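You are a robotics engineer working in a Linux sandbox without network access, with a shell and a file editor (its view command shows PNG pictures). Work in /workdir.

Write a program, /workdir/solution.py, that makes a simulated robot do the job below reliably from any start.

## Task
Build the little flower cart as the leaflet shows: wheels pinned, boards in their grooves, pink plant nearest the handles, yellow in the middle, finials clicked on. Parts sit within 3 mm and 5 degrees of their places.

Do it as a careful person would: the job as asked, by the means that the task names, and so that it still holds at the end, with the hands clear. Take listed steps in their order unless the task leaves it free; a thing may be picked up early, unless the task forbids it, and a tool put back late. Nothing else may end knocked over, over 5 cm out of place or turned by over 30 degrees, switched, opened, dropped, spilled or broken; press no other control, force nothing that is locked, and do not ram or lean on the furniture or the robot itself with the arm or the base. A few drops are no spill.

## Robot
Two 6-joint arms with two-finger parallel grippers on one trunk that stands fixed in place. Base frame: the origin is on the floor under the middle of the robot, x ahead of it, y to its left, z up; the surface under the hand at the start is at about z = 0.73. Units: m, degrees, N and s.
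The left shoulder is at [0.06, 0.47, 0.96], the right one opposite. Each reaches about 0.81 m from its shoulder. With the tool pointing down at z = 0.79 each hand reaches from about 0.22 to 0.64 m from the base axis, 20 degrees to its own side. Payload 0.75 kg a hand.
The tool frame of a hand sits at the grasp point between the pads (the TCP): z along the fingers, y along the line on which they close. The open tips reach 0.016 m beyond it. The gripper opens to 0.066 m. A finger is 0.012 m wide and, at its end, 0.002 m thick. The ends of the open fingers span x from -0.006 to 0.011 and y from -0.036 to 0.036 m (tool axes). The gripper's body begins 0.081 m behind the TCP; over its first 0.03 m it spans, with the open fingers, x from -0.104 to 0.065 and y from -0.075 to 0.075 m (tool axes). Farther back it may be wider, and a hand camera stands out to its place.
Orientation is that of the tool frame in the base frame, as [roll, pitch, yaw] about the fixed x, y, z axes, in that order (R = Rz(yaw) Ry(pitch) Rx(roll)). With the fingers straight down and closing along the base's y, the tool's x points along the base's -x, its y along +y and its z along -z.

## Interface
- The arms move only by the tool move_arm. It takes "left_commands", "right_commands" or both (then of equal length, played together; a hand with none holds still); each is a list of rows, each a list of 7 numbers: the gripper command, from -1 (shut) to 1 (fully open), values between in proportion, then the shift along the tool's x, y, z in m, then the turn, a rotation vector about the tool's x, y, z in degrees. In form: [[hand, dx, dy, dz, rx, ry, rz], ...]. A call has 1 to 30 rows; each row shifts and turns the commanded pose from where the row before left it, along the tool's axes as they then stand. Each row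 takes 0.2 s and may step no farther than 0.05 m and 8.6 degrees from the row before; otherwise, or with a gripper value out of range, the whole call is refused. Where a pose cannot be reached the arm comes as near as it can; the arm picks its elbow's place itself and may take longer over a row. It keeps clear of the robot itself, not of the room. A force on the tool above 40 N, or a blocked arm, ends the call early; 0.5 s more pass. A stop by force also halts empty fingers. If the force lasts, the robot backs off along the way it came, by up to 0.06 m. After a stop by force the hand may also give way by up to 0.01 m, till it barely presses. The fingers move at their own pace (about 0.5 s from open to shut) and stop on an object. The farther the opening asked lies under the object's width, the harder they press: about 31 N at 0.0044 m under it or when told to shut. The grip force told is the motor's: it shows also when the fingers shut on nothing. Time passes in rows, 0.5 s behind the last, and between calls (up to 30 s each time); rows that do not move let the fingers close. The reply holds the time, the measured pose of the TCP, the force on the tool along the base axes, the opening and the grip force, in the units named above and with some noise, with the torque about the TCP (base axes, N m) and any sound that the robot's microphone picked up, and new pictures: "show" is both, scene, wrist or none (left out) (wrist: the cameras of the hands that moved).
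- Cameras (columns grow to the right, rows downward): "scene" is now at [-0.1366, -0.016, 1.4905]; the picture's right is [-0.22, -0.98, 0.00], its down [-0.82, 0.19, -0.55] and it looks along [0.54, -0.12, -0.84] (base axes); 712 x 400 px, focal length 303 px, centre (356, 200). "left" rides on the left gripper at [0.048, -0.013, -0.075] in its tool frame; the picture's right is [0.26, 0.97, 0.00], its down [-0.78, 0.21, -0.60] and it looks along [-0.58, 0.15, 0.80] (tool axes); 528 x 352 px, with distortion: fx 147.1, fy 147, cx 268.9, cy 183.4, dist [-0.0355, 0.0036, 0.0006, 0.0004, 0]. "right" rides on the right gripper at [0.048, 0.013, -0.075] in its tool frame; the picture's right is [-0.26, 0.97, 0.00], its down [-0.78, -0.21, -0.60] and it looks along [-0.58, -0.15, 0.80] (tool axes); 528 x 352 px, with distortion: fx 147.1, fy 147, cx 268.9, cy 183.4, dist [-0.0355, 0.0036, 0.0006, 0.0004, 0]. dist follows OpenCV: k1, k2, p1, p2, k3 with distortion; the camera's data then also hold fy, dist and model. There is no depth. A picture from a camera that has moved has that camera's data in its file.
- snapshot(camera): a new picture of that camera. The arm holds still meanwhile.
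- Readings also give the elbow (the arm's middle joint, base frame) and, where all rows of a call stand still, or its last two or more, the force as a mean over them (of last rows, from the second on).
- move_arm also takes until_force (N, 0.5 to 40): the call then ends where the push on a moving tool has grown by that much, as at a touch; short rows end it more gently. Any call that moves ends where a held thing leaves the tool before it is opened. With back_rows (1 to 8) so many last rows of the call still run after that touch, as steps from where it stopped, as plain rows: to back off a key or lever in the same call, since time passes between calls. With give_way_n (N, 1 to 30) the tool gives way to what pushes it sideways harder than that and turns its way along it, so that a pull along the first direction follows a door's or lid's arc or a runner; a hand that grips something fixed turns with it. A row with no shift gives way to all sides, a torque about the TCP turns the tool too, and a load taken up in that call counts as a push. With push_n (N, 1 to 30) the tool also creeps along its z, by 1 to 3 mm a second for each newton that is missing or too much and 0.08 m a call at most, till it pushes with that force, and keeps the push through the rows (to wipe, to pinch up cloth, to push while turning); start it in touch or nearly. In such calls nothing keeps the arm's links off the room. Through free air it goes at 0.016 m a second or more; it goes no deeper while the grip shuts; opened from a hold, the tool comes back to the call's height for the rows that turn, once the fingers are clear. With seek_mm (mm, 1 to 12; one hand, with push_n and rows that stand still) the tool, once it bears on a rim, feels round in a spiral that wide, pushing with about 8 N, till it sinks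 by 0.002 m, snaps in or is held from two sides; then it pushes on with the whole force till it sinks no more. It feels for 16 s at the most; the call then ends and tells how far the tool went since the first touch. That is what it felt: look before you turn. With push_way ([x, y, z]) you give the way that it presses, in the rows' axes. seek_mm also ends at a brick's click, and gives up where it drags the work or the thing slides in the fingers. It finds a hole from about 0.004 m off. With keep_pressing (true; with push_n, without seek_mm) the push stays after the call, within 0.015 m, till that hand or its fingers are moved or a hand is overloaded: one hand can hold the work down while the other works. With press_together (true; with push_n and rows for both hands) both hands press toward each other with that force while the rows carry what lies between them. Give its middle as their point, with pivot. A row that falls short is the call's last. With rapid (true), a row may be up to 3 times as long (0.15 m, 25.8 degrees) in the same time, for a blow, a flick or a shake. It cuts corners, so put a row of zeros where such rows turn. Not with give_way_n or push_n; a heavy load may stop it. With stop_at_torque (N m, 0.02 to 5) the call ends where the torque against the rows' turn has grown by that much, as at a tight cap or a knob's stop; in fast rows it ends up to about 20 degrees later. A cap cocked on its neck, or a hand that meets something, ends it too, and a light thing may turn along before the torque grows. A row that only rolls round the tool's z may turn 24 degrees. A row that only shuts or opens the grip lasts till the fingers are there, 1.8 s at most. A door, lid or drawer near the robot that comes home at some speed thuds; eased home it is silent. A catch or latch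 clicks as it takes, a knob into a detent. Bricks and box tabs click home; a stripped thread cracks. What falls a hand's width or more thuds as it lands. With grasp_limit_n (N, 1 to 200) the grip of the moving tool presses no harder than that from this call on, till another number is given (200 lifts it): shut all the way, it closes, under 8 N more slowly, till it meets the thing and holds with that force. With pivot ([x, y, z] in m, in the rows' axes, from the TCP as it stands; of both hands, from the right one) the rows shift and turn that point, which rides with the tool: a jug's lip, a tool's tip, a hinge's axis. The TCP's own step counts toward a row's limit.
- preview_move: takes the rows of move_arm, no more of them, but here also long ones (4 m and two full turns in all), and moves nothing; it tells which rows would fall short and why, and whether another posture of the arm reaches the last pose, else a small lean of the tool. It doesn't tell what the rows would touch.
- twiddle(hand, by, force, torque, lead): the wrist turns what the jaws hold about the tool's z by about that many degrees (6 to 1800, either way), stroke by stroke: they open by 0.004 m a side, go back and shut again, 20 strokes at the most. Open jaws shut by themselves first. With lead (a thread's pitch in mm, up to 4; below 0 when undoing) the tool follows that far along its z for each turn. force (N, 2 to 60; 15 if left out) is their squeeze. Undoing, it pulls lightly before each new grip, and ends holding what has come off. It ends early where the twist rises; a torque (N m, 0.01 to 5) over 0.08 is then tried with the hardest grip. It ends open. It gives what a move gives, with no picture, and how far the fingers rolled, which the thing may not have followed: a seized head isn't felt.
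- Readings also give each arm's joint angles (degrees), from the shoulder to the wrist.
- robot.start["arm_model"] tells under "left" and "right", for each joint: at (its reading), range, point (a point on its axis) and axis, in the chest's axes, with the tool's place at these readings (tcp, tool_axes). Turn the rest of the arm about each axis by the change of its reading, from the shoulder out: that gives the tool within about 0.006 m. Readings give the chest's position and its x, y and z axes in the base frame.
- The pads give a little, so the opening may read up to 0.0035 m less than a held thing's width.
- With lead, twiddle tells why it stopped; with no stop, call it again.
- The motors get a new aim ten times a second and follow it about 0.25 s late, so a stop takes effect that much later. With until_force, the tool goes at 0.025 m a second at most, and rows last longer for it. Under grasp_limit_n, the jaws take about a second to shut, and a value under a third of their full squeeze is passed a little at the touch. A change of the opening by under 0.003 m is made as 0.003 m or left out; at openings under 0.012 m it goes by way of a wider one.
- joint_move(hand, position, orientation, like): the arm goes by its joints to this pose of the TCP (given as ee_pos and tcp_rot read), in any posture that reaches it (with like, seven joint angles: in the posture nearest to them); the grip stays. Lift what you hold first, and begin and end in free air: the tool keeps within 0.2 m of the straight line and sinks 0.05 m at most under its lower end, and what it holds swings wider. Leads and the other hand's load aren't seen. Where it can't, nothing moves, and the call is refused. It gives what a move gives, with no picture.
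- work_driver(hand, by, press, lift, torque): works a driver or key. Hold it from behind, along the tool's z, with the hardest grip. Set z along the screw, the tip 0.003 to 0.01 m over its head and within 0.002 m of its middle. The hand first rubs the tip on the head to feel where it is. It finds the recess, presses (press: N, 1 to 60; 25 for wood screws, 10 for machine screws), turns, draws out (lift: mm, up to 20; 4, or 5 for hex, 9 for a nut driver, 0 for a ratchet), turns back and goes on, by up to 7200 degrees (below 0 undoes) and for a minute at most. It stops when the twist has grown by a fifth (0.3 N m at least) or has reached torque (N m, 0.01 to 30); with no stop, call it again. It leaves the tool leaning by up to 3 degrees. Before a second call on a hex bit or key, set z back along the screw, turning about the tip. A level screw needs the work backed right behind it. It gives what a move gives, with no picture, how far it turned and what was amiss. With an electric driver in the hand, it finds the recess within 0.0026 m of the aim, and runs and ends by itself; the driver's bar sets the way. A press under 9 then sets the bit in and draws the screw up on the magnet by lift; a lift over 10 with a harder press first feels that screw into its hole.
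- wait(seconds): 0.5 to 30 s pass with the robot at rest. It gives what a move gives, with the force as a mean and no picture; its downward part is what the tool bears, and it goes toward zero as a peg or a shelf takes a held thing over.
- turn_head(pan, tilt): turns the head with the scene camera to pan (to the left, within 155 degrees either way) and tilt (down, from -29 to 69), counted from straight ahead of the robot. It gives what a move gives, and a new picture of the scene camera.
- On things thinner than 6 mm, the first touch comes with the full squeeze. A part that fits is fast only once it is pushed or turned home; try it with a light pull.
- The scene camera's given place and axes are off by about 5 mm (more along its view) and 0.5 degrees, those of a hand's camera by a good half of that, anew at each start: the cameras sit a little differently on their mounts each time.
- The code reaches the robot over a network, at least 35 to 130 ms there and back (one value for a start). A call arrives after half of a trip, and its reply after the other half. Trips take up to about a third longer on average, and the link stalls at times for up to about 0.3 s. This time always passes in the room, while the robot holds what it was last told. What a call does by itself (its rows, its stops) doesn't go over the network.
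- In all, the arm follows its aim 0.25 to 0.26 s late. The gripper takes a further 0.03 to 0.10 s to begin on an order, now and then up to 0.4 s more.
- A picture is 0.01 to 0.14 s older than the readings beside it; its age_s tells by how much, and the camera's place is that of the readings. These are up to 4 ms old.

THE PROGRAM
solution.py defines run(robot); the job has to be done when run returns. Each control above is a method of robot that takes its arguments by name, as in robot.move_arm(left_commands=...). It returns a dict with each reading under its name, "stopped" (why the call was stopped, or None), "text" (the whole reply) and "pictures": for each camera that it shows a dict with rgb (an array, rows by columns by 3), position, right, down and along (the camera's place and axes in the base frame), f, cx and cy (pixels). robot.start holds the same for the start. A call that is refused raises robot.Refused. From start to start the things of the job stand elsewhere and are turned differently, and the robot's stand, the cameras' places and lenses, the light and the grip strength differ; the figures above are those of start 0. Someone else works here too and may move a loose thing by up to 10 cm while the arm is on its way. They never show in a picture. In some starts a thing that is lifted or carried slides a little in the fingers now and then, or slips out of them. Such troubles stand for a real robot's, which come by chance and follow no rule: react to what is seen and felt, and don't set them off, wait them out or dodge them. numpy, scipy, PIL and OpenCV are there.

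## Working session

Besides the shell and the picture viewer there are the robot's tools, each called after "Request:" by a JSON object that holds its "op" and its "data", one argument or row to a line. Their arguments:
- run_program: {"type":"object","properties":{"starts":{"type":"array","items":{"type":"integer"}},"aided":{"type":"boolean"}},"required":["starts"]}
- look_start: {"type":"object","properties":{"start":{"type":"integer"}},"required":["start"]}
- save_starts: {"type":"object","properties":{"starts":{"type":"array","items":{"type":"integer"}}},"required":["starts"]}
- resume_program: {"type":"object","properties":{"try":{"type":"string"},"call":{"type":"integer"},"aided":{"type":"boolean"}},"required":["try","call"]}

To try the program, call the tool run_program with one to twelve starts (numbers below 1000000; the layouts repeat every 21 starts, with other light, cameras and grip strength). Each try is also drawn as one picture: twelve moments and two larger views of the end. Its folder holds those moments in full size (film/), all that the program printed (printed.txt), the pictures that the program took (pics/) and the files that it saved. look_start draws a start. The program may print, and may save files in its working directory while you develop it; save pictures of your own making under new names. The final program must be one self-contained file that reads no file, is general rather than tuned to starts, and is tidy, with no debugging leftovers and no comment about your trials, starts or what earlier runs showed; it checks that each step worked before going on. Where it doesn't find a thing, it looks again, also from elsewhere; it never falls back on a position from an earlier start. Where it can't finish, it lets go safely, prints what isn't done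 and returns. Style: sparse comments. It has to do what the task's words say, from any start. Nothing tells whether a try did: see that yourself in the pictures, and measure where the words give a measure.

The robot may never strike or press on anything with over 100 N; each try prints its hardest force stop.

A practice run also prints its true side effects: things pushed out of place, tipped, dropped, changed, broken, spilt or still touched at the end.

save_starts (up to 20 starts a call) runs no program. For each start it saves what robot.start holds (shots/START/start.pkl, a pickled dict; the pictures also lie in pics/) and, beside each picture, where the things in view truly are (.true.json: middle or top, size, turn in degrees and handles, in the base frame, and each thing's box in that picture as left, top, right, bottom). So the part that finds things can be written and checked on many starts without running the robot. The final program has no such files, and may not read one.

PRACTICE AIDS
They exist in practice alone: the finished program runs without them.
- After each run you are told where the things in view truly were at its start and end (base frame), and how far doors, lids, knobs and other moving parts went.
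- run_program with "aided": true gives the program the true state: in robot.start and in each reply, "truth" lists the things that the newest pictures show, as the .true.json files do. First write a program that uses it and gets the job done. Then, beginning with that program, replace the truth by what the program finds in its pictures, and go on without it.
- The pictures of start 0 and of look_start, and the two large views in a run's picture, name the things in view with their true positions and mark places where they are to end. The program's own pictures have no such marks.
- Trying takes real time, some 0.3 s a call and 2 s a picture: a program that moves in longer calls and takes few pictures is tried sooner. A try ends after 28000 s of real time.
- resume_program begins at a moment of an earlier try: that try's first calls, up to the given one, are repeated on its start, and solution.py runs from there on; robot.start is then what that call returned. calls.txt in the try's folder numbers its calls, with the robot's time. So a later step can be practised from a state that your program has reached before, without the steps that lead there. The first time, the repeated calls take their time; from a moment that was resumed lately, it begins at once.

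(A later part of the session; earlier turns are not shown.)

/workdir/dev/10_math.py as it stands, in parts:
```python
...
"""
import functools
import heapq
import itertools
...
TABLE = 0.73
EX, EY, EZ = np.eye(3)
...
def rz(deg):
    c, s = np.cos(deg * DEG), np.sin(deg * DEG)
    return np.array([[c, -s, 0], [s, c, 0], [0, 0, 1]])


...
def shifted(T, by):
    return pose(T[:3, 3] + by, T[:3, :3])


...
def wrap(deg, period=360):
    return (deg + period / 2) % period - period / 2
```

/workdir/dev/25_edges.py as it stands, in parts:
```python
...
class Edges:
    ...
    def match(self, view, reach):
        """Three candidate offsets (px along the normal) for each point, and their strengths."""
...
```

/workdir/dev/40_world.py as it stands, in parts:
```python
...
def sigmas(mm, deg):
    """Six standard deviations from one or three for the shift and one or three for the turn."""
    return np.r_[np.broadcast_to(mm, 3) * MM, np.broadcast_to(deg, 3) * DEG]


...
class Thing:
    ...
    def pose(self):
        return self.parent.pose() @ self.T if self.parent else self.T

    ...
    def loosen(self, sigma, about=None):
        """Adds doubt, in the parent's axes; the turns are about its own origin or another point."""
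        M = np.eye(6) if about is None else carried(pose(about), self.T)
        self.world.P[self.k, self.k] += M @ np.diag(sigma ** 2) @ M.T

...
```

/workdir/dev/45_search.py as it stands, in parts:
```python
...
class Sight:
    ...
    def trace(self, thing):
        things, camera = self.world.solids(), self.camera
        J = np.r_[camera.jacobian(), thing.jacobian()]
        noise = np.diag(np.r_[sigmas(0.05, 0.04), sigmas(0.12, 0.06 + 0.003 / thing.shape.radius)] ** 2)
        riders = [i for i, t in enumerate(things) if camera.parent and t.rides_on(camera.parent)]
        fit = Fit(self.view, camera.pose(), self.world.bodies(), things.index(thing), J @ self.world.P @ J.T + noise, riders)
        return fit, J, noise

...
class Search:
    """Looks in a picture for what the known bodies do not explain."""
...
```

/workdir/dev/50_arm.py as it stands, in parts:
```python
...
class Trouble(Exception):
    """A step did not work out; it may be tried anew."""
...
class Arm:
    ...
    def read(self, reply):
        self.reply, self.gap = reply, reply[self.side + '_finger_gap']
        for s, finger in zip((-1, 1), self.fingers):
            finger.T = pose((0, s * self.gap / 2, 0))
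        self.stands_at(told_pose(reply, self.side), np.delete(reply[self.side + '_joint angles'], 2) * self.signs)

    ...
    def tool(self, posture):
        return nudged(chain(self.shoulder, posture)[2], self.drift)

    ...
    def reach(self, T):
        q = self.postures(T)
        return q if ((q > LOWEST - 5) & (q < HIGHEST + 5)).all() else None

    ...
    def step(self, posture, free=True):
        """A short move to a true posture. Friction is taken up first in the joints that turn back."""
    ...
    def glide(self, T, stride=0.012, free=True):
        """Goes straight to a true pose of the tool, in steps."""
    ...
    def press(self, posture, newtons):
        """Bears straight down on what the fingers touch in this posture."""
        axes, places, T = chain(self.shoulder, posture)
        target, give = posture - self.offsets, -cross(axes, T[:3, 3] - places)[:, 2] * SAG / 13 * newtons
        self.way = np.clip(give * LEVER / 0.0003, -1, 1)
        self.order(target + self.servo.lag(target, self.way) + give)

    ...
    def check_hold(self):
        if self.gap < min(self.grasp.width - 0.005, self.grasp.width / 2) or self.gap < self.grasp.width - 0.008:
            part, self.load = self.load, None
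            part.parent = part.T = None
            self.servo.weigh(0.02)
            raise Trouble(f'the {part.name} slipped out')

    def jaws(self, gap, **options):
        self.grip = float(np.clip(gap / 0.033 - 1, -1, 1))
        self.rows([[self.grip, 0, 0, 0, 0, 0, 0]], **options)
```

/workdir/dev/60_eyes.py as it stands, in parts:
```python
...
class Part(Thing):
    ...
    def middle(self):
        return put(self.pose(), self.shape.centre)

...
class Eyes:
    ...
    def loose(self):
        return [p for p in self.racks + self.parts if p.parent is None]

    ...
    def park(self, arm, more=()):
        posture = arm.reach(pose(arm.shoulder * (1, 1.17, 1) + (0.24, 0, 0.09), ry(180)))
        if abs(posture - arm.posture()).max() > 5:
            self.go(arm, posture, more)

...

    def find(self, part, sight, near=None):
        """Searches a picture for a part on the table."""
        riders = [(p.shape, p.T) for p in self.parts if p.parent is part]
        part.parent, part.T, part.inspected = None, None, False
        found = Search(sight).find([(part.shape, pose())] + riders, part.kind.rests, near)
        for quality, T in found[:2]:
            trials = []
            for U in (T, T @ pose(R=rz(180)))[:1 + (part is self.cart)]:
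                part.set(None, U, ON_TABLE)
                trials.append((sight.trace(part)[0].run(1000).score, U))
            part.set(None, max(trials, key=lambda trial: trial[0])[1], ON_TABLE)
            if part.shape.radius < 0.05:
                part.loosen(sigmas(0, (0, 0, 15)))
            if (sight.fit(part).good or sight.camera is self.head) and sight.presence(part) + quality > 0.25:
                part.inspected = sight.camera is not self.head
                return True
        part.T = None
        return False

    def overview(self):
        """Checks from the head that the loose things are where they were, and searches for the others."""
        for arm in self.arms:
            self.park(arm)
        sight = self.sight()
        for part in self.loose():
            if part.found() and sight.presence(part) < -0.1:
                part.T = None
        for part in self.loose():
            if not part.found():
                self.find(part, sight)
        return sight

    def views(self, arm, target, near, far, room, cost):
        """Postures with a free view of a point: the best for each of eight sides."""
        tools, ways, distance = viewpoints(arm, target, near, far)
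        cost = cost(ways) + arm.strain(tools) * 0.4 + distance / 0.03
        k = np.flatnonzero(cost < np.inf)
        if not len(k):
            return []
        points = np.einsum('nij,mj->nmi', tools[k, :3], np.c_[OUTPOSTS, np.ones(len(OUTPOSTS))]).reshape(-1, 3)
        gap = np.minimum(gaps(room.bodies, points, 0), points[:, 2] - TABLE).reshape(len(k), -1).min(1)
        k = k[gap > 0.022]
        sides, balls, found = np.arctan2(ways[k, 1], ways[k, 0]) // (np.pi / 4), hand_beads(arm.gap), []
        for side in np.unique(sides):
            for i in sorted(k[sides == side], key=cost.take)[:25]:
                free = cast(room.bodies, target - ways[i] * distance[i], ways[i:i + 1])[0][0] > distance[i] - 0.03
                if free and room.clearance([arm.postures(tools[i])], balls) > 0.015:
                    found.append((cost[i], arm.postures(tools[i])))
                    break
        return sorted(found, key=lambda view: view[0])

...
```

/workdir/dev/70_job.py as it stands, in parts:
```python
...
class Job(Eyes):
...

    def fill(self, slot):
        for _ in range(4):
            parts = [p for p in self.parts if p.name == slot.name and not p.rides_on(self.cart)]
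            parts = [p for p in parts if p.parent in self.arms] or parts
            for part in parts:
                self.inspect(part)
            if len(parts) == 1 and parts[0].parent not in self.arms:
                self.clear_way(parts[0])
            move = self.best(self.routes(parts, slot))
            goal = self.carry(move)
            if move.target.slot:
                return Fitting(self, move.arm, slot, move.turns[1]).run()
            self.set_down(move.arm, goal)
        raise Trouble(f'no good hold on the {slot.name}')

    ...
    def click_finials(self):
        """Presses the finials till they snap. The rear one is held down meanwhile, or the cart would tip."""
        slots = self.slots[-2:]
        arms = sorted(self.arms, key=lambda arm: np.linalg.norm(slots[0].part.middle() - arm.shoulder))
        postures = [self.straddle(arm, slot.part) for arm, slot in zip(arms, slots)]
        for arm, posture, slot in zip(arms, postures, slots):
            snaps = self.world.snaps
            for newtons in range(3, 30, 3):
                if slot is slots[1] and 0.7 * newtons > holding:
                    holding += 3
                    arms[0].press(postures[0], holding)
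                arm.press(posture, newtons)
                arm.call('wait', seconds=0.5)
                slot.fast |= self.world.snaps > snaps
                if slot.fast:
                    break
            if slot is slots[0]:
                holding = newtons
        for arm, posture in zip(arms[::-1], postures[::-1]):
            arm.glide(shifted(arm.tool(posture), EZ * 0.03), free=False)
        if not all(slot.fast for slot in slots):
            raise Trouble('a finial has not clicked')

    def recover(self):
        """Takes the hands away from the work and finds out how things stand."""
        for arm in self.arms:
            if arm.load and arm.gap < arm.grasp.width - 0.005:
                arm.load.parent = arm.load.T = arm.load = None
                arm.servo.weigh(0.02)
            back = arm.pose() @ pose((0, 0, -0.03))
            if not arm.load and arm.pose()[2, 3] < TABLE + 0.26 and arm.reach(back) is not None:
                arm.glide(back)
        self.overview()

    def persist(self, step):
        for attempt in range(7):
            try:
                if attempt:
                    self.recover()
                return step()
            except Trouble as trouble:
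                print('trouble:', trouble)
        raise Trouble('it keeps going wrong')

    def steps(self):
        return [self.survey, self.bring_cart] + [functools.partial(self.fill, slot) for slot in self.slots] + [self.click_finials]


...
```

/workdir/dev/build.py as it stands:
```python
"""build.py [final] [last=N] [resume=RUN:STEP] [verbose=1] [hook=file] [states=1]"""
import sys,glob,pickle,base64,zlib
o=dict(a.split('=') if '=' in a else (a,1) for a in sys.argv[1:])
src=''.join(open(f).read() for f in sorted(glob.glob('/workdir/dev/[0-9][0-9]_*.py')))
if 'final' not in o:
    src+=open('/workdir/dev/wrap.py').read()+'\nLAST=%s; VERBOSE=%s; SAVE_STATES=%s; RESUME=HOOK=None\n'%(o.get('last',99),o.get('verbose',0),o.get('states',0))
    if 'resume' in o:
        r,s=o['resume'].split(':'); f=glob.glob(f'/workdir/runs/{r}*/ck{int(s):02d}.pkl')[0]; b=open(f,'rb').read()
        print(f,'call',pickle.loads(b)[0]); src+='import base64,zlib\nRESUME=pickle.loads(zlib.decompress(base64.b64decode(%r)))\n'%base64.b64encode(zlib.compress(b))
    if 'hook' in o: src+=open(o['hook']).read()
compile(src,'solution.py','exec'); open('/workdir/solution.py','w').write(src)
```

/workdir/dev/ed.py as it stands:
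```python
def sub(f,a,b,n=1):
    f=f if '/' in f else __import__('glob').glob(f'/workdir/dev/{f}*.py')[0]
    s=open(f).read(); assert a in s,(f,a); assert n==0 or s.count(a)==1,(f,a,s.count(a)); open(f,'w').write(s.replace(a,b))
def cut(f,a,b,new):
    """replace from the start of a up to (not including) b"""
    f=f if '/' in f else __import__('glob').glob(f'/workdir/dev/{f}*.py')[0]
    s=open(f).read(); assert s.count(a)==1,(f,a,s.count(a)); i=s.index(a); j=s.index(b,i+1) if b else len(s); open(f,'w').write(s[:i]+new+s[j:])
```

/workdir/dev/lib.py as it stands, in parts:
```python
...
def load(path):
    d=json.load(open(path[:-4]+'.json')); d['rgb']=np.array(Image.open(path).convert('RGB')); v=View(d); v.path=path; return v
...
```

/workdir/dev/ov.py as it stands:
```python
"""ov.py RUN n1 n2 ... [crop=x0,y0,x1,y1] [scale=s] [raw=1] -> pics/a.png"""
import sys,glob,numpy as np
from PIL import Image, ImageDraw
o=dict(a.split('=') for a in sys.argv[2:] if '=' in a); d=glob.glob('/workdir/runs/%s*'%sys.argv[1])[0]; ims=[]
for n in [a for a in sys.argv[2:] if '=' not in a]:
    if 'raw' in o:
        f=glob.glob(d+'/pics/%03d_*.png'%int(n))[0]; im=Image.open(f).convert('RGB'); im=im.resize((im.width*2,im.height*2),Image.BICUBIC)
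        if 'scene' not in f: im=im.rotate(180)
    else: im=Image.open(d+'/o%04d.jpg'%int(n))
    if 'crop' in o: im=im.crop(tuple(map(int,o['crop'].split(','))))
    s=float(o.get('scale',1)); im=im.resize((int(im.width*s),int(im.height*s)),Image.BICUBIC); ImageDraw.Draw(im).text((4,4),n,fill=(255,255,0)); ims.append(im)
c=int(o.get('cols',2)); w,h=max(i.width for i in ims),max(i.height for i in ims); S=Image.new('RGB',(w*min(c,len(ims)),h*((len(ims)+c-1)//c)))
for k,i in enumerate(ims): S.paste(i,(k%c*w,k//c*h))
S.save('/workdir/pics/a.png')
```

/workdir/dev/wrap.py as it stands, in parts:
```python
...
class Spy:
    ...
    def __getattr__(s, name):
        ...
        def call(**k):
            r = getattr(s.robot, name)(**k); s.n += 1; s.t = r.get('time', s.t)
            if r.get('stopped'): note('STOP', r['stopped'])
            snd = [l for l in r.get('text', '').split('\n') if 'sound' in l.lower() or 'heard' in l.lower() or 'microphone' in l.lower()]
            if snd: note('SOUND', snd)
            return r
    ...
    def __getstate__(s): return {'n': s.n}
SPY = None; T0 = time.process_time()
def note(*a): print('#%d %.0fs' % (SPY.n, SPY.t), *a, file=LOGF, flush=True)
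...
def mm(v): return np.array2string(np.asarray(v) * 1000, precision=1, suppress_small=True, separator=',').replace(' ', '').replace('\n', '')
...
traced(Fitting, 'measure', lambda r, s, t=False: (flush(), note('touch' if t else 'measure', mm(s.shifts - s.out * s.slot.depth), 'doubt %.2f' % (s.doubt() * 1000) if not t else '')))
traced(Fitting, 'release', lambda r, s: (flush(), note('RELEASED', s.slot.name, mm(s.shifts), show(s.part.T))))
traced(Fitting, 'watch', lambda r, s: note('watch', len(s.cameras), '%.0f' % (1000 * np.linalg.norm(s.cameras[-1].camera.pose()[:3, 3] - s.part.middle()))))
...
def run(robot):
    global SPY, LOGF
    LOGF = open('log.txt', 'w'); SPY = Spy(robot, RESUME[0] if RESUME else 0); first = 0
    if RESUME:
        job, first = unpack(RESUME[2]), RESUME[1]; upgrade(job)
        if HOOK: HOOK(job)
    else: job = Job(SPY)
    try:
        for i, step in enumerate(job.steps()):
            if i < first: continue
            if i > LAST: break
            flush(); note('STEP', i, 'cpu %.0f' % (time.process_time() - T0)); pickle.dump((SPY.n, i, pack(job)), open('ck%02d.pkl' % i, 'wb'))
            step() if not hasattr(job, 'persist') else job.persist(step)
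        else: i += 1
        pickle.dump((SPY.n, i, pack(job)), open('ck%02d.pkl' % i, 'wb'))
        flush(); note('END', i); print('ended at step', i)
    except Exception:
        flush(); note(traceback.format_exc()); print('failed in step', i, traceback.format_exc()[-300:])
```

```bash
cd /workdir && cat > /tmp/e.py <<'EOF'
exec(open('/workdir/dev/ed.py').read())
sub('10','import functools\n','import contextlib\nimport functools\n')
sub('70','''            arm.glide(shifted(arm.tool(posture), EZ * 0.03), free=False)
''','''            with contextlib.suppress(Halted):
                arm.press(posture, 0)
            with contextlib.suppress(Halted):
                arm.jaws(0.03)
            arm.glide(shifted(arm.tool(posture), EZ * 0.03), free=False)
''')
cut('60','    def find(self, part','    def views(','''    def find(self, part, sight, near=None):
        """Searches a picture for a part on the table."""
        riders = [(p.shape, p.T) for p in self.parts if p.parent is part]
        part.parent, part.T, part.inspected = None, None, False
        found = Search(sight).find([(part.shape, pose())] + riders, part.kind.rests, near)
        for quality, T in found[:2]:
            trials = []
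            for U in (T, T @ pose(R=rz(180)))[:1 + (part is self.cart or part in self.racks)]:
                part.set(None, U, ON_TABLE)
                trials.append((sight.trace(part)[0].run(1000).score + 5 * (U is T), U))
            part.set(None, max(trials, key=lambda trial: trial[0])[1], ON_TABLE)
            if part.shape.radius < 0.05:
                part.loosen(sigmas(0, (0, 0, 15)))
            if (sight.fit(part).good or sight.camera is self.head) and sight.presence(part) + quality > 0.25:
                part.inspected = sight.camera is not self.head
                return True
        part.T = None
        return False

    def glance(self):
        """Checks from the head that the loose things are where they were, and searches for the others."""
        sight = self.sight()
        for part in self.loose():
            if part.found():
                presence, fit = sight.presence(part), sight.trace(part)[0].run(300)
                if presence < -0.1 or fit.seen > 40 and fit.match < 0.5 and presence < 0.45:
                    part.T = None
        for part in self.loose():
            if not part.found():
                self.find(part, sight)
        return sight

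    def overview(self):
        for arm in self.arms:
            self.park(arm)
        return self.glance()

''')
cut('70','    def recover(self):','    def steps(','''    def recover(self):
        """Takes the hands away from the work and finds out how things stand."""
        for arm in self.arms:
            arm.call('wait', seconds=1)
            if arm.load:
                arm.check_hold()
            elif arm.pose()[2, 3] < TABLE + 0.26:
                back = arm.pose() @ pose((0, 0, -0.03))
                if arm.reach(back) is not None:
                    arm.glide(back, free=False)
        self.overview()

    def persist(self, step):
        for attempt in range(8):
            try:
                if attempt:
                    self.recover()
                return step()
            except Trouble as trouble:
                print('trouble:', trouble)
        raise Trouble('it keeps going wrong')

''')
sub('70','''    def fill(self, slot):
        for _ in range(4):''','''    def fill(self, slot):
        self.glance()
        for _ in range(4):''')
sub('dev/wrap.py',"            if r.get('stopped')","            if name == 'snapshot' and r.get('truth'): spot(r['truth'])\n            if r.get('stopped')")
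sub('dev/wrap.py',"SPY = None;","""TRUTH = []; KNOWN = {}; JOB = [None]
def spot(truth):
    TRUTH.append((SPY.n, truth))
    for t in truth:
        if 'centre' not in t: continue
        c = np.array(t['centre']); old = KNOWN.setdefault(t['name'], [])
        if any(np.linalg.norm(c - o) < 0.006 for o in old): continue
        held = JOB[0] and any(a.load and np.linalg.norm(a.load.middle() - c) < 0.03 for a in JOB[0].arms)
        placed = JOB[0] and any(p.found() and np.linalg.norm(p.middle() - c) < 0.015 for p in JOB[0].parts + JOB[0].racks)
        if old and not held and not placed: note('TRUTH', t['name'], mm(c), t.get('yaw'))
        old.append(c)
def in_hand(r, s, t=False):
    p = s.part; c = p.middle(); near = [t for n, T in TRUTH[-2:] for t in T if 'centre' in t and np.linalg.norm(c - t['centre']) < 0.03 and t['name'].split()[-1][:4] in p.name + 'plan']
SPY = None;""")
sub('dev/wrap.py',"    else: job = Job(SPY)\n","    else: job = Job(SPY)\n    JOB[0] = job\n")
sub('dev/wrap.py',"print('failed in step', i, traceback.format_exc()[-300:])","print('failed in step', i, traceback.format_exc()[-200:])\n    pickle.dump(TRUTH, open('truth.pkl', 'wb'))")
cut('dev/wrap.py',"def in_hand","SPY = None;","")
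EOF
python /tmp/e.py; python dev/build.py; cat layouts.txt | head -30
```

```text
== 0 [0.3378, 0.1016, 0.9869] [0.3356, -0.249, 1.0252] [-12.8, 56.7] [-0.1366 -0.016   1.4905] 303.0 147.1 [-0.0003, 0.0, 0.96]
   ball finial [0.597, 0.479, 0.739] [0.018, 0.018, 0.024] -61.0 81 {}
   ball finial [0.607, 0.045, 0.739] [0.018, 0.018, 0.024] 159.0 81 {}
   board rack [0.473, 0.312, 0.739] [0.195, 0.13, 0.018] -87.0 0 {}
   canopy pole [0.557, -0.336, 0.813] [0.01, 0.01, 0.154] -88.0 0 {}
   canopy pole [0.617, -0.334, 0.813] [0.01, 0.01, 0.154] -88.0 0 {}
   cart chassis [0.443, 0.021, 0.777] [0.28, 0.184, 0.094] 89.0 0 {}
   cart wheel [0.552, -0.227, 0.782] [0.074, 0.074, 0.022] -88.0 90 {}
   cart wheel [0.612, -0.224, 0.782] [0.074, 0.074, 0.022] -88.0 90 {}
   pink potted plant [0.468, -0.198, 0.766] [0.046, 0.046, 0.072] -85.0 0 {}
   purple potted plant [0.361, -0.244, 0.766] [0.046, 0.046, 0.072] 62.0 0 {}
   side board [0.423, 0.309, 0.755] [0.172, 0.006, 0.038] -87.0 0 {}
   side board [0.473, 0.312, 0.755] [0.172, 0.006, 0.038] -87.0 0 {}
   striped canopy [0.625, 0.213, 0.754] [0.242, 0.11, 0.049] -93.0 0 {}
   tail board [0.522, 0.315, 0.755] [0.076, 0.006, 0.038] -87.0 0 {}
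   wheel rack [0.584, -0.27, 0.743] [0.18, 0.1, 0.027] -88.0 0 {}
   yellow potted plant [0.321, -0.331, 0.766] [0.046, 0.046, 0.072] -66.0 0 {}
== 1 [0.2772, 0.0816, 1.0755] [0.3086, -0.1713, 1.0828] [17.5, 61.5] [-0.1434  0.0201  1.4847] 252.8 147.1 [0.0001, -0.0002, 0.9602]
   ball finial [0.388, 0.384, 0.739] [0.018, 0.018, 0.024] 123.0 81 {}
   canopy pole [0.565, -0.308, 0.813] [0.01, 0.01, 0.154] -112.0 0 {}
   canopy pole [0.62, -0.331, 0.813] [0.01, 0.01, 0.154] -112.0 0 {}
   cart chassis [0.512, 0.028, 0.777] [0.28, 0.184, 0.094] -90.0 0 {}
   cart wheel [0.606, -0.206, 0.782] [0.074, 0.074, 0.022] -112.0 90 {}
   cart wheel [0.662, -0.229, 0.782] [0.074, 0.074, 0.022] -112.0 90 {}
   pink potted plant [0.362, -0.104, 0.766] [0.046, 0.046, 0.072] 44.0 0 {}
   purple potted plant [0.324, -0.193, 0.766] [0.046, 0.046, 0.072] -1.0 0 {}
   side board [0.473, 0.294, 0.755] [0.172, 0.006, 0.038] -88.0 0 {}
   side board [0.523, 0.296, 0.755] [0.172, 0.006, 0.038] -88.0 0 {}
   striped canopy [0.67, 0.185, 0.754] [0.242, 0.11, 0.049] -90.0 0 {}
   tail board [0.573, 0.298, 0.755] [0.076, 0.006, 0.038] -88.0 0 {}
```

Request:
{"op": "run_program", "data": {
  "starts": [0,2,4],
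  "aided": true
}}

```text
start 0: the program ran to its end; ended at 2018 s after 1628 calls; force stops 0; side effects: none; picture: runs/029_start0/film.png
truly, at the start (base frame, m): cart chassis middle [0.443, 0.021, 0.777], turned 89.0 degrees; side board middle [0.423, 0.309, 0.755], turned -87.0 degrees; side board middle [0.473, 0.312, 0.755], turned -87.0 degrees; tail board middle [0.522, 0.315, 0.755], turned -87.0 degrees; cart wheel middle [0.552, -0.227, 0.782], turned -88.0 degrees; canopy pole middle [0.557, -0.336, 0.813], turned -88.0 degrees; cart wheel middle [0.612, -0.224, 0.782], turned -88.0 degrees; canopy pole middle [0.617, -0.334, 0.813], turned -88.0 degrees; striped canopy middle [0.625, 0.213, 0.754], turned -93.0 degrees; pink potted plant middle [0.468, -0.198, 0.766], turned -85.0 degrees; yellow potted plant middle [0.321, -0.331, 0.766], turned -66.0 degrees; purple potted plant middle [0.361, -0.244, 0.766], turned 62.0 degrees; ball finial middle [0.597, 0.479, 0.739], turned -61.0 degrees; ball finial middle [0.607, 0.045, 0.739], turned 159.0 degrees; board rack middle [0.473, 0.312, 0.739], turned -87.0 degrees; wheel rack middle [0.584, -0.27, 0.743], turned -88.0 degrees
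truly, at the end (base frame, m): cart chassis middle [0.346, 0.019, 0.777], turned -90.0 degrees; side board middle [0.304, -0.002, 0.805], turned -90.0 degrees; tail board middle [0.345, 0.088, 0.805], turned 1.0 degrees; cart wheel middle [0.283, -0.042, 0.768], turned -90.0 degrees; linch pin middle [0.266, -0.042, 0.774], turned -59.0 degrees; striped canopy middle [0.346, -0.002, 0.907], turned -90.0 degrees; pink potted plant middle [0.346, 0.052, 0.822], turned -64.0 degrees; yellow potted plant middle [0.347, -0.002, 0.822], turned -46.0 degrees; purple potted plant middle [0.347, -0.055, 0.822], turned 73.0 degrees; ball finial middle [0.346, 0.108, 0.944], turned -153.0 degrees; ball finial middle [0.347, -0.111, 0.944], turned 165.0 degrees; board rack middle [0.473, 0.312, 0.739], turned -87.0 degrees; wheel rack middle [0.59, -0.269, 0.743], turned -89.0 degrees
trouble: the chassis is not where it was
trouble: left arm: it found no way there; nothing moved
trouble: the cart is not where it was
ended at step 18

start 2: the program ran to its end; ended at 1588 s after 833 calls; force stops 0; side effects: none; picture: runs/029_start2/film.png
truly, at the start (base frame, m): cart chassis middle [0.48, 0.059, 0.777], turned -83.0 degrees; side board middle [0.376, 0.36, 0.755], turned -99.0 degrees; side board middle [0.425, 0.353, 0.755], turned -99.0 degrees; tail board middle [0.475, 0.346, 0.755], turned -99.0 degrees; cart wheel middle [0.564, -0.249, 0.782], turned -86.0 degrees; canopy pole middle [0.572, -0.358, 0.813], turned -86.0 degrees; cart wheel middle [0.624, -0.245, 0.782], turned -86.0 degrees; canopy pole middle [0.631, -0.354, 0.813], turned -86.0 degrees; striped canopy middle [0.67, 0.185, 0.754], turned -90.0 degrees; pink potted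 plant middle [0.411, -0.171, 0.766], turned 176.0 degrees; yellow potted plant middle [0.44, -0.373, 0.766], turned 97.0 degrees; purple potted plant middle [0.228, -0.233, 0.766], turned -97.0 degrees; wheel rack middle [0.597, -0.292, 0.743], turned -86.0 degrees; board rack middle [0.425, 0.353, 0.739], turned -99.0 degrees
truly, at the end (base frame, m): cart chassis middle [0.351, 0.022, 0.777], turned -91.0 degrees; side board middle [0.376, 0.36, 0.755], turned -99.0 degrees; side board middle [0.425, 0.353, 0.755], turned -99.0 degrees; tail board middle [0.475, 0.346, 0.755], turned -99.0 degrees; cart wheel middle [0.288, -0.038, 0.769], turned -91.0 degrees; canopy pole middle [0.574, -0.356, 0.813], turned -88.0 degrees; cart wheel middle [0.412, -0.04, 0.769], turned -91.0 degrees; canopy pole middle [0.634, -0.354, 0.813], turned -88.0 degrees; striped canopy middle [0.67, 0.185, 0.754], turned -90.0 degrees; pink potted plant middle [0.316, -0.259, 0.766], turned 176.0 degrees; yellow potted plant middle [0.44, -0.373, 0.766], turned 97.0 degrees; purple potted plant middle [0.228, -0.233, 0.766], turned -97.0 degrees; ball finial middle [0.661, 0.474, 0.739], turned -173.0 degrees; board rack middle [0.425, 0.353, 0.739], turned -99.0 degrees; flower dish middle [0.475, -0.55, 0.738], turned -90.0 degrees; leaflet middle [0.835, -0.034, 0.863], turned -91.0 degrees
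trouble: no hand gets a view
trouble: no hand gets a view
trouble: no hand gets a view
trouble: no hand gets a view
trouble: no hand gets a view
trouble: no hand gets a view
trouble: no hand gets a view
trouble: no hand gets a view
failed in step 4 t(step)
                                               ~~~~~~~~~~~^^^^^^
  File "solution.py", line 2050, in persist
    raise Trouble('it keeps going wrong')
<run_path>.Trouble: it keeps going wrong

start 4: the program ran to its end; ended at 1885 s after 1526 calls; force stops 0; side effects: none; picture: runs/029_start4/film.png
truly, at the start (base frame, m): cart chassis middle [0.34, 0.04, 0.777], turned -73.0 degrees; side board middle [0.347, 0.327, 0.755], turned -91.0 degrees; side board middle [0.397, 0.325, 0.755], turned -91.0 degrees; tail board middle [0.447, 0.324, 0.755], turned -91.0 degrees; cart wheel middle [0.616, -0.214, 0.782], turned -117.0 degrees; canopy pole middle [0.566, -0.312, 0.813], turned -117.0 degrees; cart wheel middle [0.67, -0.242, 0.782], turned -117.0 degrees; canopy pole middle [0.62, -0.339, 0.813], turned -117.0 degrees; striped canopy middle [0.598, 0.217, 0.754], turned -78.0 degrees; pink potted plant middle [0.583, 0.033, 0.766], turned 100.0 degrees; yellow potted plant middle [0.34, -0.259, 0.766], turned -6.0 degrees; purple potted plant middle [0.477, -0.276, 0.766], turned -2.0 degrees; ball finial middle [0.671, 0.378, 0.739], turned 37.0 degrees; ball finial middle [0.576, 0.495, 0.739], turned -61.0 degrees; candelabra foot middle [0.505, -0.715, 0.789], turned -90.0 degrees; drip pan middle [0.45, -0.845, 0.736], turned -90.0 degrees
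truly, at the end (base frame, m): cart chassis middle [0.35, 0.022, 0.777], turned -89.0 degrees; side board middle [0.308, 0.002, 0.805], turned -89.0 degrees; tail board middle [0.349, 0.091, 0.805], turned 1.0 degrees; cart wheel middle [0.29, -0.039, 0.769], turned -89.0 degrees; linch pin middle [0.27, -0.04, 0.774], turned -45.0 degrees; striped canopy middle [0.35, 0.002, 0.907], turned -89.0 degrees; pink potted plant middle [0.35, 0.054, 0.822], turned -170.0 degrees; yellow potted plant middle [0.35, 0.001, 0.822], turned 22.0 degrees; purple potted plant middle [0.351, -0.051, 0.822], turned 22.0 degrees; ball finial middle [0.349, 0.111, 0.944], turned 145.0 degrees; ball finial middle [0.351, -0.107, 0.944], turned 171.0 degrees; board rack middle [0.398, 0.325, 0.739], turned -91.0 degrees; wheel rack middle [0.628, -0.27, 0.743], turned -120.0 degrees
trouble: the yellow plant is not where it was
trouble: the cart is not where it was
ended at step 18
```

```bash
cd /workdir; cat > dev/sm.py <<'EOF'
"""sm.py RUN : compact summary"""
import sys,glob,re
for pat in sys.argv[1:]:
  for d in sorted(glob.glob(f'/workdir/runs/{pat}*')):
    try: L=open(d+'/log.txt').read().split('\n')
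    except OSError: continue
    out=''
    for l in L:
        m=re.match(r'#(\d+) \S+ (\S+) ?(.*)',l)
        if not m: continue
        n,k,r=m.groups()
        if k=='STEP': out+=' |%s@%s'%(r.split()[0],n)
        elif k=='TAKE': x=re.match(r'(.*) (left|right) cost (\S+) .* tilt (\d+) (\d+)',r); out+=' %s:%s%s'%(x[1][:4],x[2][0],x[3])
        elif k=='touch': out+='.'
        elif k=='watch': out+='w' if r[0]=='2' else '-'
        elif k=='tipped': out+='t'
        elif k=='SOUND': out+='<%s>'%r[9:-2]
        elif k in('RECOVER','STOP','TRUTH','END','Traceback','NOTE'): out+='\n   %s@%s %s\n  '%(k,n,r[:110])
        elif k=='find' and 'False' in r: out+=' ?'+r[:4]
        elif k=='RELEASED':
            v=max(abs(float(x)) for x in re.findall(r'-?\d+\.\d*',r.split(']]')[0]))
            if v>1.2: out+='(%.1f)'%v
    print(d.split('/')[-1],re.sub(r'\n  \n','\n',out).rstrip())
EOF
python dev/sm.py 029 | cut -c1-420
```

```text
029_start0  |0@0
   TRUTH@9 side board [473.,312.,755.] -87.0
   TRUTH@9 cart wheel [612.,-224.,782.] -88.0
   TRUTH@9 canopy pole [617.,-334.,813.] -88.0
   TRUTH@9 ball finial [607.,45.,739.] 159.0
   |1@38 chas:l0.2 chas:r0.3
   TRUTH@100 cart chassis [349.,-47.,777.] -10.0
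   RECOVER@100 the chassis is not where it was
   chas:r0.1 |2@165 whee:r0.1w... |3@241 whee:r0.6... |4@299 linc:r0.5w.. |5@382 linc:r3.9w.. |6@464 tail:l0.7w
   RECOVER@516 left arm: it found no way there; nothing moved
  w.... |7@623 side:l0.2w.... |8@759 side:l0.2w..... |9@905 pink:r0.2w.. |10@975 yell:r0.0w.. |11@1063 purp:r0.0w.. |12@1137 pole:r0.8w
   TRUTH@1168 leaflet [834.,37.,863.] -91.0
  .. |13@1210 pole:r0.0w.. |14@1296 cano:l0.8w
   RECOVER@1330 the cart is not where it was
  w.. |15@1395 fini:l2.0w.. |16@1466 fini:l3.3 fini:l1.6w.. |17@1567<snap><snap>
   END@1627 18
029_start2  |0@0
   TRUTH@10 side board [425.,353.,755.] -99.0
   TRUTH@10 cart wheel [624.,-245.,782.] -86.0
   TRUTH@10 canopy pole [631.,-354.,813.] -86.0
   ?fini ?fini
   TRUTH@15 linch pin [628.,-305.,756.] -86.0
   TRUTH@19 ball finial [629.,373.,739.] -156.0
   |1@39 pink:r0.0 chas:l0.4
   TRUTH@89 leaflet [835.,-34.,863.] -91.0
   |2@124 ?fini ?fini whee:r0.1w... |3@203 ?fini ?fini whee:r0.7w... |4@284 ?fini ?fini ?fini ?fini ?linc ?fini ?fini ?linc ?fini ?linc ?linc ?linc ?linc ?linc ?linc ?linc ?linc ?linc ?linc ?linc ?linc
   RECOVER@349 no hand gets a view
   ?fini ?linc ?fini ?linc ?fini ?linc ?fini ?linc ?fini ?linc ?linc ?linc ?linc ?linc ?linc ?linc ?linc ?linc ?linc ?linc ?linc
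   RECOVER@419 no hand gets a view
   ?fini ?linc ?fini ?linc ?fini ?linc ?fini ?linc ?fini ?linc ?linc ?linc ?linc ?linc ?linc ?linc ?linc ?linc ?linc ?linc ?linc
   RECOVER@488 no hand gets a view
   ?fini ?linc ?fini ?linc ?fini ?linc ?fini ?linc ?fini ?linc ?linc ?linc ?linc ?linc ?linc ?linc ?linc ?linc ?linc ?linc ?linc
   RECOVER@557 no hand gets a view
   ?fini ?linc ?fini ?linc ?fini ?linc ?fini ?linc ?fini ?linc ?linc ?linc ?linc ?linc ?linc ?linc ?linc ?linc ?linc ?linc ?linc
   RECOVER@625 no hand gets a view
   ?fini ?linc ?fini ?linc ?fini ?linc ?fini ?linc ?fini ?linc ?linc ?linc ?linc ?linc ?linc ?linc ?linc ?linc ?linc ?linc ?linc
   RECOVER@694 no hand gets a view
   ?fini ?linc ?fini ?linc ?fini ?linc ?fini ?linc ?fini ?linc ?linc ?linc ?linc ?linc ?linc ?linc ?linc ?linc ?linc ?linc ?linc
   RECOVER@764 no hand gets a view
   ?fini ?linc ?fini ?linc ?fini ?linc ?fini ?linc ?fini ?linc ?linc ?linc ?linc ?linc ?linc ?linc ?linc ?linc ?linc ?linc ?linc
   Traceback@833 (most recent call last):
029_start4  |0@0
   TRUTH@9 side board [397.,325.,755.] -91.0
   TRUTH@9 cart wheel [670.,-242.,782.] -117.0
   TRUTH@9 canopy pole [620.,-339.,813.] -117.0
   TRUTH@9 ball finial [576.,495.,739.] -61.0
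   |1@41 chas:r0.2 |2@79 whee:r0.1w... |3@158 whee:r1.4w... |4@230 linc:r0.6w.. |5@326 linc:r5.3w.. |6@412 tail:l0.7w.... |7@524 side:l0.2w.... |8@656 side:l0.2w.... |9@775 ?fini pink:l1.4
   TRUTH@781 leaflet [833.,-10.,863.] -90.0
  w.. |10@843 yell:r0.0
   TRUTH@854 yellow potted plant [416.,-272.,766.] -9.0
   RECOVER@854 the yellow plant is not where it was
   yell:r0.0w. |11@948 purp:r0.1w.. |12@1018 pole:r0.9w.. |13@1101 pole:r0.0w.. |14@1178 cano:l0.3w.
   RECOVER@1244 the cart is not where it was
  w... |15@1328 fini:l1.9w.. |16@1398 fini:l2.2w.. |17@1465<snap><snap>
   END@1526 18
```

```bash
cd /workdir && cat > dev/lg.sh <<'EOF'
#!/bin/bash
# lg.sh RUN from to
awk -v a=$2 -v b=$3 '{ if (match($0,/^ *[#@][0-9]+/)) { n=substr($0,RSTART,RLENGTH); gsub(/[ #@]/,"",n); n+=0 } if (n>=a && n<=b) print }' /workdir/runs/$1*/log.txt | cut -c1-${4:-200}
EOF
chmod +x dev/lg.sh; dev/lg.sh 029_start0 38 125; echo; dev/lg.sh 029_start0 495 520; dev/lg.sh 029_start0 1315 1365; echo;  dev/lg.sh 029_start4 1200 1245; echo; dev/lg.sh 029_start2 0 39;  dev/lg.sh 029_start2 284 349
```

```text
  @38 right: finger 0.93/49 finger 1.00/66 wheel 0.95/230~0.7 finial 0.55/18~0.3 wheel 0.57/127~0.1 (wheel 0.53) pole 0.97/77~0.2 (pole 0.88) linch 0.43/20~0.1 (linch 0.49) wheel 0.65/125~0.1 (wheel 0
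#38 95s STEP 1 cpu 19
#38 95s TAKE chassis left cost 0.2 g21 skew 0 [445.7 44.9 730.0 | 0.0 -0.0 89.9] tilt 0 0
  @47 left: finger 0.99/63 finger 0.83/62 chassi 0.80/795~0.5 board 0.72/138~0.6 (chassi 0.63)
#55 128s gap 17.8
  @52 left: finger 0.97/65 finger 0.83/63 chassi 0.84/751~0.4 board 0.68/136~0.1 (chassi 0.66)
  @76 left: canopy 0.97/17~0.8 chassi 0.71/654~0.2
  @91 left: finger 0.98/60 finger 0.87/64 chassi 0.74/815~0.8 canopy 0.98/78~0.3 chassi 0.74/815~0.0
#91 158s TAKE chassis right cost 0.3 g0 skew 0 [397.8 20.7 730.0 | 0.0 -0.0 -2.9] tilt 0 0
#100 186s TRUTH cart chassis [349.,-47.,777.] -10.0
  @100 right: finger 1.00/57 finger 1.00/57 !chassi 0.03/681~0.2 board 0.94/80~0.9 !chassi 0.03/685~0.3
#100 186s RECOVER the chassis is not where it was
#110 206s find chassis [373.1 -47.5 730.0 | 0.0 -0.0 -9.6]
  @110 scene: (wheel 0.69) (board 0.61) (canopy 0.72) (chassi -0.63) (pink 0.64) (yellow 0.58) (purple 0.57) (finial 0.35) (finial 0.21) chassi 0.88/266~2.1 (chassi 0.72)
#115 220s find chassis [373.5 -47.2 730.0 | -0.0 -0.0 -9.5]
  @115 right: finger 0.96/57 finger 0.97/59 chassi 0.76/452~1.0 board 0.86/54~0.9 wheel 0.91/54~0.3 canopy 1.00/42~0.3 chassi 0.76/452~0.8 (chassi 0.43)
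#115 220s TAKE chassis right cost 0.1 g14 skew 0 [373.5 -47.2 730.0 | -0.0 -0.0 -9.5] tilt 0 0
  @120 right: finger 0.95/59 finger 0.99/57 chassi 0.82/754~0.8 canopy 0.99/128~0.9 (chassi 0.56)
  @125 right: finger 0.92/59 finger 0.97/59 chassi 0.79/671~0.2 canopy 0.99/126~0.3 (chassi 0.55)

#495 646s watch 2 177
  @497 left: chassi 0.76/404~0.3 tail 0.63/79~0.2
  @499 right: chassi 0.81/361~1.9 tail 0.87/55~0.8
#499 648s measure [[-1.3,-0.6,9.6],[-0.8,-0.6,9.5]] doubt 0.71
  @504 left: chassi 0.79/425~0.2 tail 0.41/82~0.1
  @506 right: chassi 0.80/355~0.4 tail 0.88/59~0.3
#506 654s measure [[-0.4,0.6,4.3],[-0.2,0.2,12.3]] doubt 0.65
#516 662s RECOVER left arm: it found no way there; nothing moved
#1326 1613s watch 2 177
  @1323 left: wheel 0.98/62~0.4 canopy 0.93/555~2.7
  @1328 left: !chassi 0.00/0~0.0 canopy 0.94/554~0.1
  @1330 right: !chassi 0.37/137~1.4 canopy 0.85/141~2.0
#1330 1615s RECOVER the cart is not where it was
  @1345 scene: (wheel 0.70) (board 0.62) (chassi 0.30) (finial 0.31) (finial 0.22)
  @1346 scene: (wheel 0.71) (board 0.62) (chassi 0.30) (finial 0.33) (finial 0.21)
#1354 1672s watch 2 211
  @1351 left: wheel 0.97/54~0.4 canopy 0.95/549~0.5
  @1356 left: !chassi 0.00/0~0.0 canopy 0.97/549~0.2
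  @1358 right: chassi 0.55/160~0.6 canopy 0.77/79~1.2
#1358 1674s measure [[0.5,0.2,12.2],[0.5,1.2,13.5]] doubt 1.54
  @1362 left: !chassi 0.00/0~0.0 canopy 0.99/545~0.1
  @1364 right: chassi 0.57/156~0.2 canopy 0.87/105~0.3
#1364 1679s measure [[0.4,-0.5,3.2],[0.4,-0.1,3.3]] doubt 1.19

#1208 1492s watch 2 183
  @1205 left: wheel 0.66/32~2.1 canopy 0.92/546~0.5
  @1210 left: !chassi 0.00/0~0.0 canopy 0.93/546~0.0
  @1212 right: chassi 0.55/209~0.6 canopy 0.82/214~2.4
#1212 1494s measure [[-1.6,-0.3,10.5],[-1.6,-0.8,10.6]] doubt 1.20
  @1215 left: !chassi 0.00/0~0.0 canopy 0.93/546~0.0
  @1217 right: chassi 0.53/208~0.1 canopy 0.85/239~0.2
#1217 1498s measure [[0.,0.4,2.2],[0.,-0.2,2.1]] doubt 1.01
  @1225 left: !chassi 0.00/0~0.0 canopy 0.93/546~0.0
  @1227 right: chassi 0.51/197~0.4 canopy 0.88/285~0.3
#1227 1506s touch [[-1.5,-0.6,-7.],[-1.5,-0.6,-7.5]] 
  @1233 left: !chassi 0.00/0~0.0 canopy 0.94/540~0.1
  @1235 right: !chassi 0.43/170~0.3 canopy 0.90/352~0.3
#1244 1520s RECOVER the cart is not where it was

#0 0s STEP 0 cpu 0
#10 24s TRUTH side board [425.,353.,755.] -99.0
#10 24s TRUTH cart wheel [624.,-245.,782.] -86.0
#10 24s TRUTH canopy pole [631.,-354.,813.] -86.0
#10 24s find wheel rack [592.2 -308.7 730.0 | -0.0 -0.0 -86.9]
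#10 24s find board rack [424.1 340.6 730.0 | -0.0 -0.0 -98.6]
#10 24s find canopy [666.5 168.2 730.0 | 0.0 -0.0 90.0]
#10 24s find chassis [479.1 25.0 730.0 | 0.0 -0.0 -83.4]
#10 24s find pink plant [406.8 -185.4 730.0 | -0.0 -0.0 0.0]
#10 24s find yellow plant [435.1 -390.7 730.0 | 0.0 0.0 -0.0]
#10 24s find purple plant [218.0 -246.6 730.0 | 0.0 0.0 0.0]
#10 24s find finial False
#10 24s find finial False
#15 49s TRUTH linch pin [628.,-305.,756.] -86.0
  @10 scene: wheel 0.98/51~2.0 (wheel 0.70) board 0.93/95~2.1 (board 0.69) canopy 0.92/152~3.0 (canopy 0.50) chassi 0.75/184~1.4 (chassi 0.63) pink 0.87/14~1.8 (pink 0.59) yellow 0.84/14~1.4 (yellow 0
#19 58s TRUTH ball finial [629.,373.,739.] -156.0
  @15 left: finger 0.98/68 finger 0.92/52 chassi 0.70/467~11.5 canopy 0.90/263~2.2 board 0.60/104~3.0 wheel 0.84/62~2.4 wheel 0.44/46~0.6 (wheel 0.67) wheel 0.63/56~0.5 (wheel 0.60) linch 0.54/13~0.4 
  @19 left: finger 1.00/67 finger 1.00/54 !board 0.35/176~4.1 chassi 0.47/29~4.1 canopy 0.84/26~0.9 side 0.54/92~0.6 (side 0.55) side 0.68/117~0.4 (side 0.52) tail 0.54/54~0.5 (tail 0.49)
  @23 left: finger 0.97/66 finger 0.93/51 chassi 0.72/249~1.4 board 0.52/191~0.5 canopy 0.92/75~1.0 pink 0.93/14~1.3 (pink 0.58) yellow 0.87/8~0.7 (yellow 0.40) wheel 0.57/16~0.2 (wheel 0.34) side 0.4
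  @30 right: finger 1.00/50 finger 0.95/61 chassi 0.57/442~13.3 canopy 0.49/245~7.0 !wheel 0.34/75~5.8 !pink 0.24/21~0.5 !yellow 0.09/18~0.3 !wheel 0.14/33~0.2 !pole 0.02/17~0.1 !linch 0.11/9~0.3 !whe
  @35 right: finger 0.98/52 finger 1.00/60 !wheel 0.24/100~9.1 !canopy 0.08/42~0.9 !pole 0.11/70~7.3 !linch 0.00/9~0.0 !wheel 0.12/81~0.1 pole 0.68/81~14.0 (pole 0.65) !linch 0.16/14~0.4
  @39 right: finger 0.82/48 finger 1.00/61 wheel 0.74/178~1.4 !chassi 0.03/35~0.1 !wheel 0.20/129~0.7 pole 0.96/84~0.7 (pole 0.74) !linch 0.40/20~0.5 wheel 0.66/123~0.8 (wheel 0.12) pole 0.87/71~0.3 (
#39 101s STEP 1 cpu 17
#39 101s TAKE pink plant right cost 0.0 g0 skew 0 [413.5 -173.1 730.0 | -0.0 -0.0 0.0] tilt 0 0
#284 397s RELEASED wheel [[0.,-0.2,0.1],[-0.1,-0.2,0.1]] [40.0 62.0 39.1 | 89.6 -80.0 0.1]
#284 397s STEP 4 cpu 33
#285 397s find finial False
#285 397s find finial False
  @285 scene: (wheel 0.60) (board 0.72) (canopy 0.50) (chassi 0.58) (pink 0.56) (yellow 0.47) (purple 0.00) finial 1.00/12~0.6 (finial 0.15) finial 1.00/9~1.9 (finial 0.13) finial 0.99/12~0.6 (finial 
  @289 right: finger 1.00/55 finger 0.92/52 canopy 0.87/170~1.6 !wheel 0.38/120~2.5 chassi 0.92/28~1.1 !linch 0.30/15~2.3
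#293 416s find finial False
#293 416s find finial False
#293 416s find linch pin False
  @293 scene: (wheel 0.68) (board 0.71) (canopy 0.48) (chassi 0.59) (pink 0.56) (yellow 0.49) (purple -0.04) finial 1.00/9~0.2 (finial 0.16) finial 1.00/10~0.2 (finial 0.16)
#294 416s find finial False
#294 416s find finial False
#294 416s find linch pin False
  @294 scene: (wheel 0.69) (board 0.70) (canopy 0.48) (chassi 0.59) (pink 0.56) (yellow 0.48) (purple -0.03) finial 1.00/9~0.5 (finial 0.15) finial 1.00/8~0.6 (finial 0.15)
#295 416s find finial [622.9 377.8 738.6 | 0.0 81.0 -143.5]
#295 416s find finial False
#295 416s find linch pin False
  @295 scene: (wheel 0.69) (board 0.71) (canopy 0.48) (chassi 0.59) (pink 0.56) (yellow 0.49) (purple -0.03) finial 0.95/8~0.3 (finial 0.17) finial 1.00/9~1.3 (finial 0.16)
#300 433s find linch pin False
  @300 right: finger 1.00/57 finger 0.97/52 chassi 0.82/235~2.2 wheel 0.85/118~2.3 canopy 0.97/32~1.2
#304 442s find linch pin False
  @304 right: finger 0.99/56 finger 0.89/53 wheel 0.62/97~2.7 canopy 0.65/55~0.7
#309 451s find linch pin False
  @309 right: finger 1.00/57 finger 0.94/52 canopy 0.92/338~1.5 wheel 0.55/137~1.1 !linch 0.08/8~5.6 !linch 0.21/12~7.5
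#314 463s find linch pin False
  @314 right: finger 1.00/57 finger 0.89/52
#318 470s find linch pin False
  @318 right: finger 0.96/55 finger 0.99/48 canopy 0.98/93~2.5 wheel 0.85/88~1.2 !linch 0.19/23~2.5 !linch 0.19/31~10.2
#323 483s find linch pin False
  @323 right: finger 0.91/56 finger 0.74/52 wheel 0.72/121~1.5 !linch 0.14/31~1.1 !linch 0.14/33~1.5
#328 496s find linch pin False
  @328 right: finger 0.76/55 finger 0.78/51 chassi 0.79/423~2.1 canopy 0.99/66~1.9 wheel 0.88/64~0.4
#336 523s find linch pin False
  @336 left: finger 0.98/62 finger 0.97/60 canopy 0.95/132~1.1 wheel 0.91/94~0.9 board 0.80/68~1.3 chassi 0.81/39~1.2
#341 530s find linch pin False
  @341 left: finger 0.77/60 finger 1.00/57 canopy 0.97/544~1.5
#345 539s find linch pin False
  @345 left: finger 0.95/61 finger 0.92/56 canopy 0.98/224~1.0 chassi 0.74/189~0.5 board 0.50/130~0.2
#349 546s find linch pin False
  @349 left: finger 0.98/59 finger 0.98/58 canopy 0.87/186~1.7 board 0.49/128~1.0
#349 546s RECOVER no hand gets a view
```

```bash
cd /workdir && python dev/ov.py 029_start2 30 19 39 289 scale=0.9
```

```text
(no output)
```

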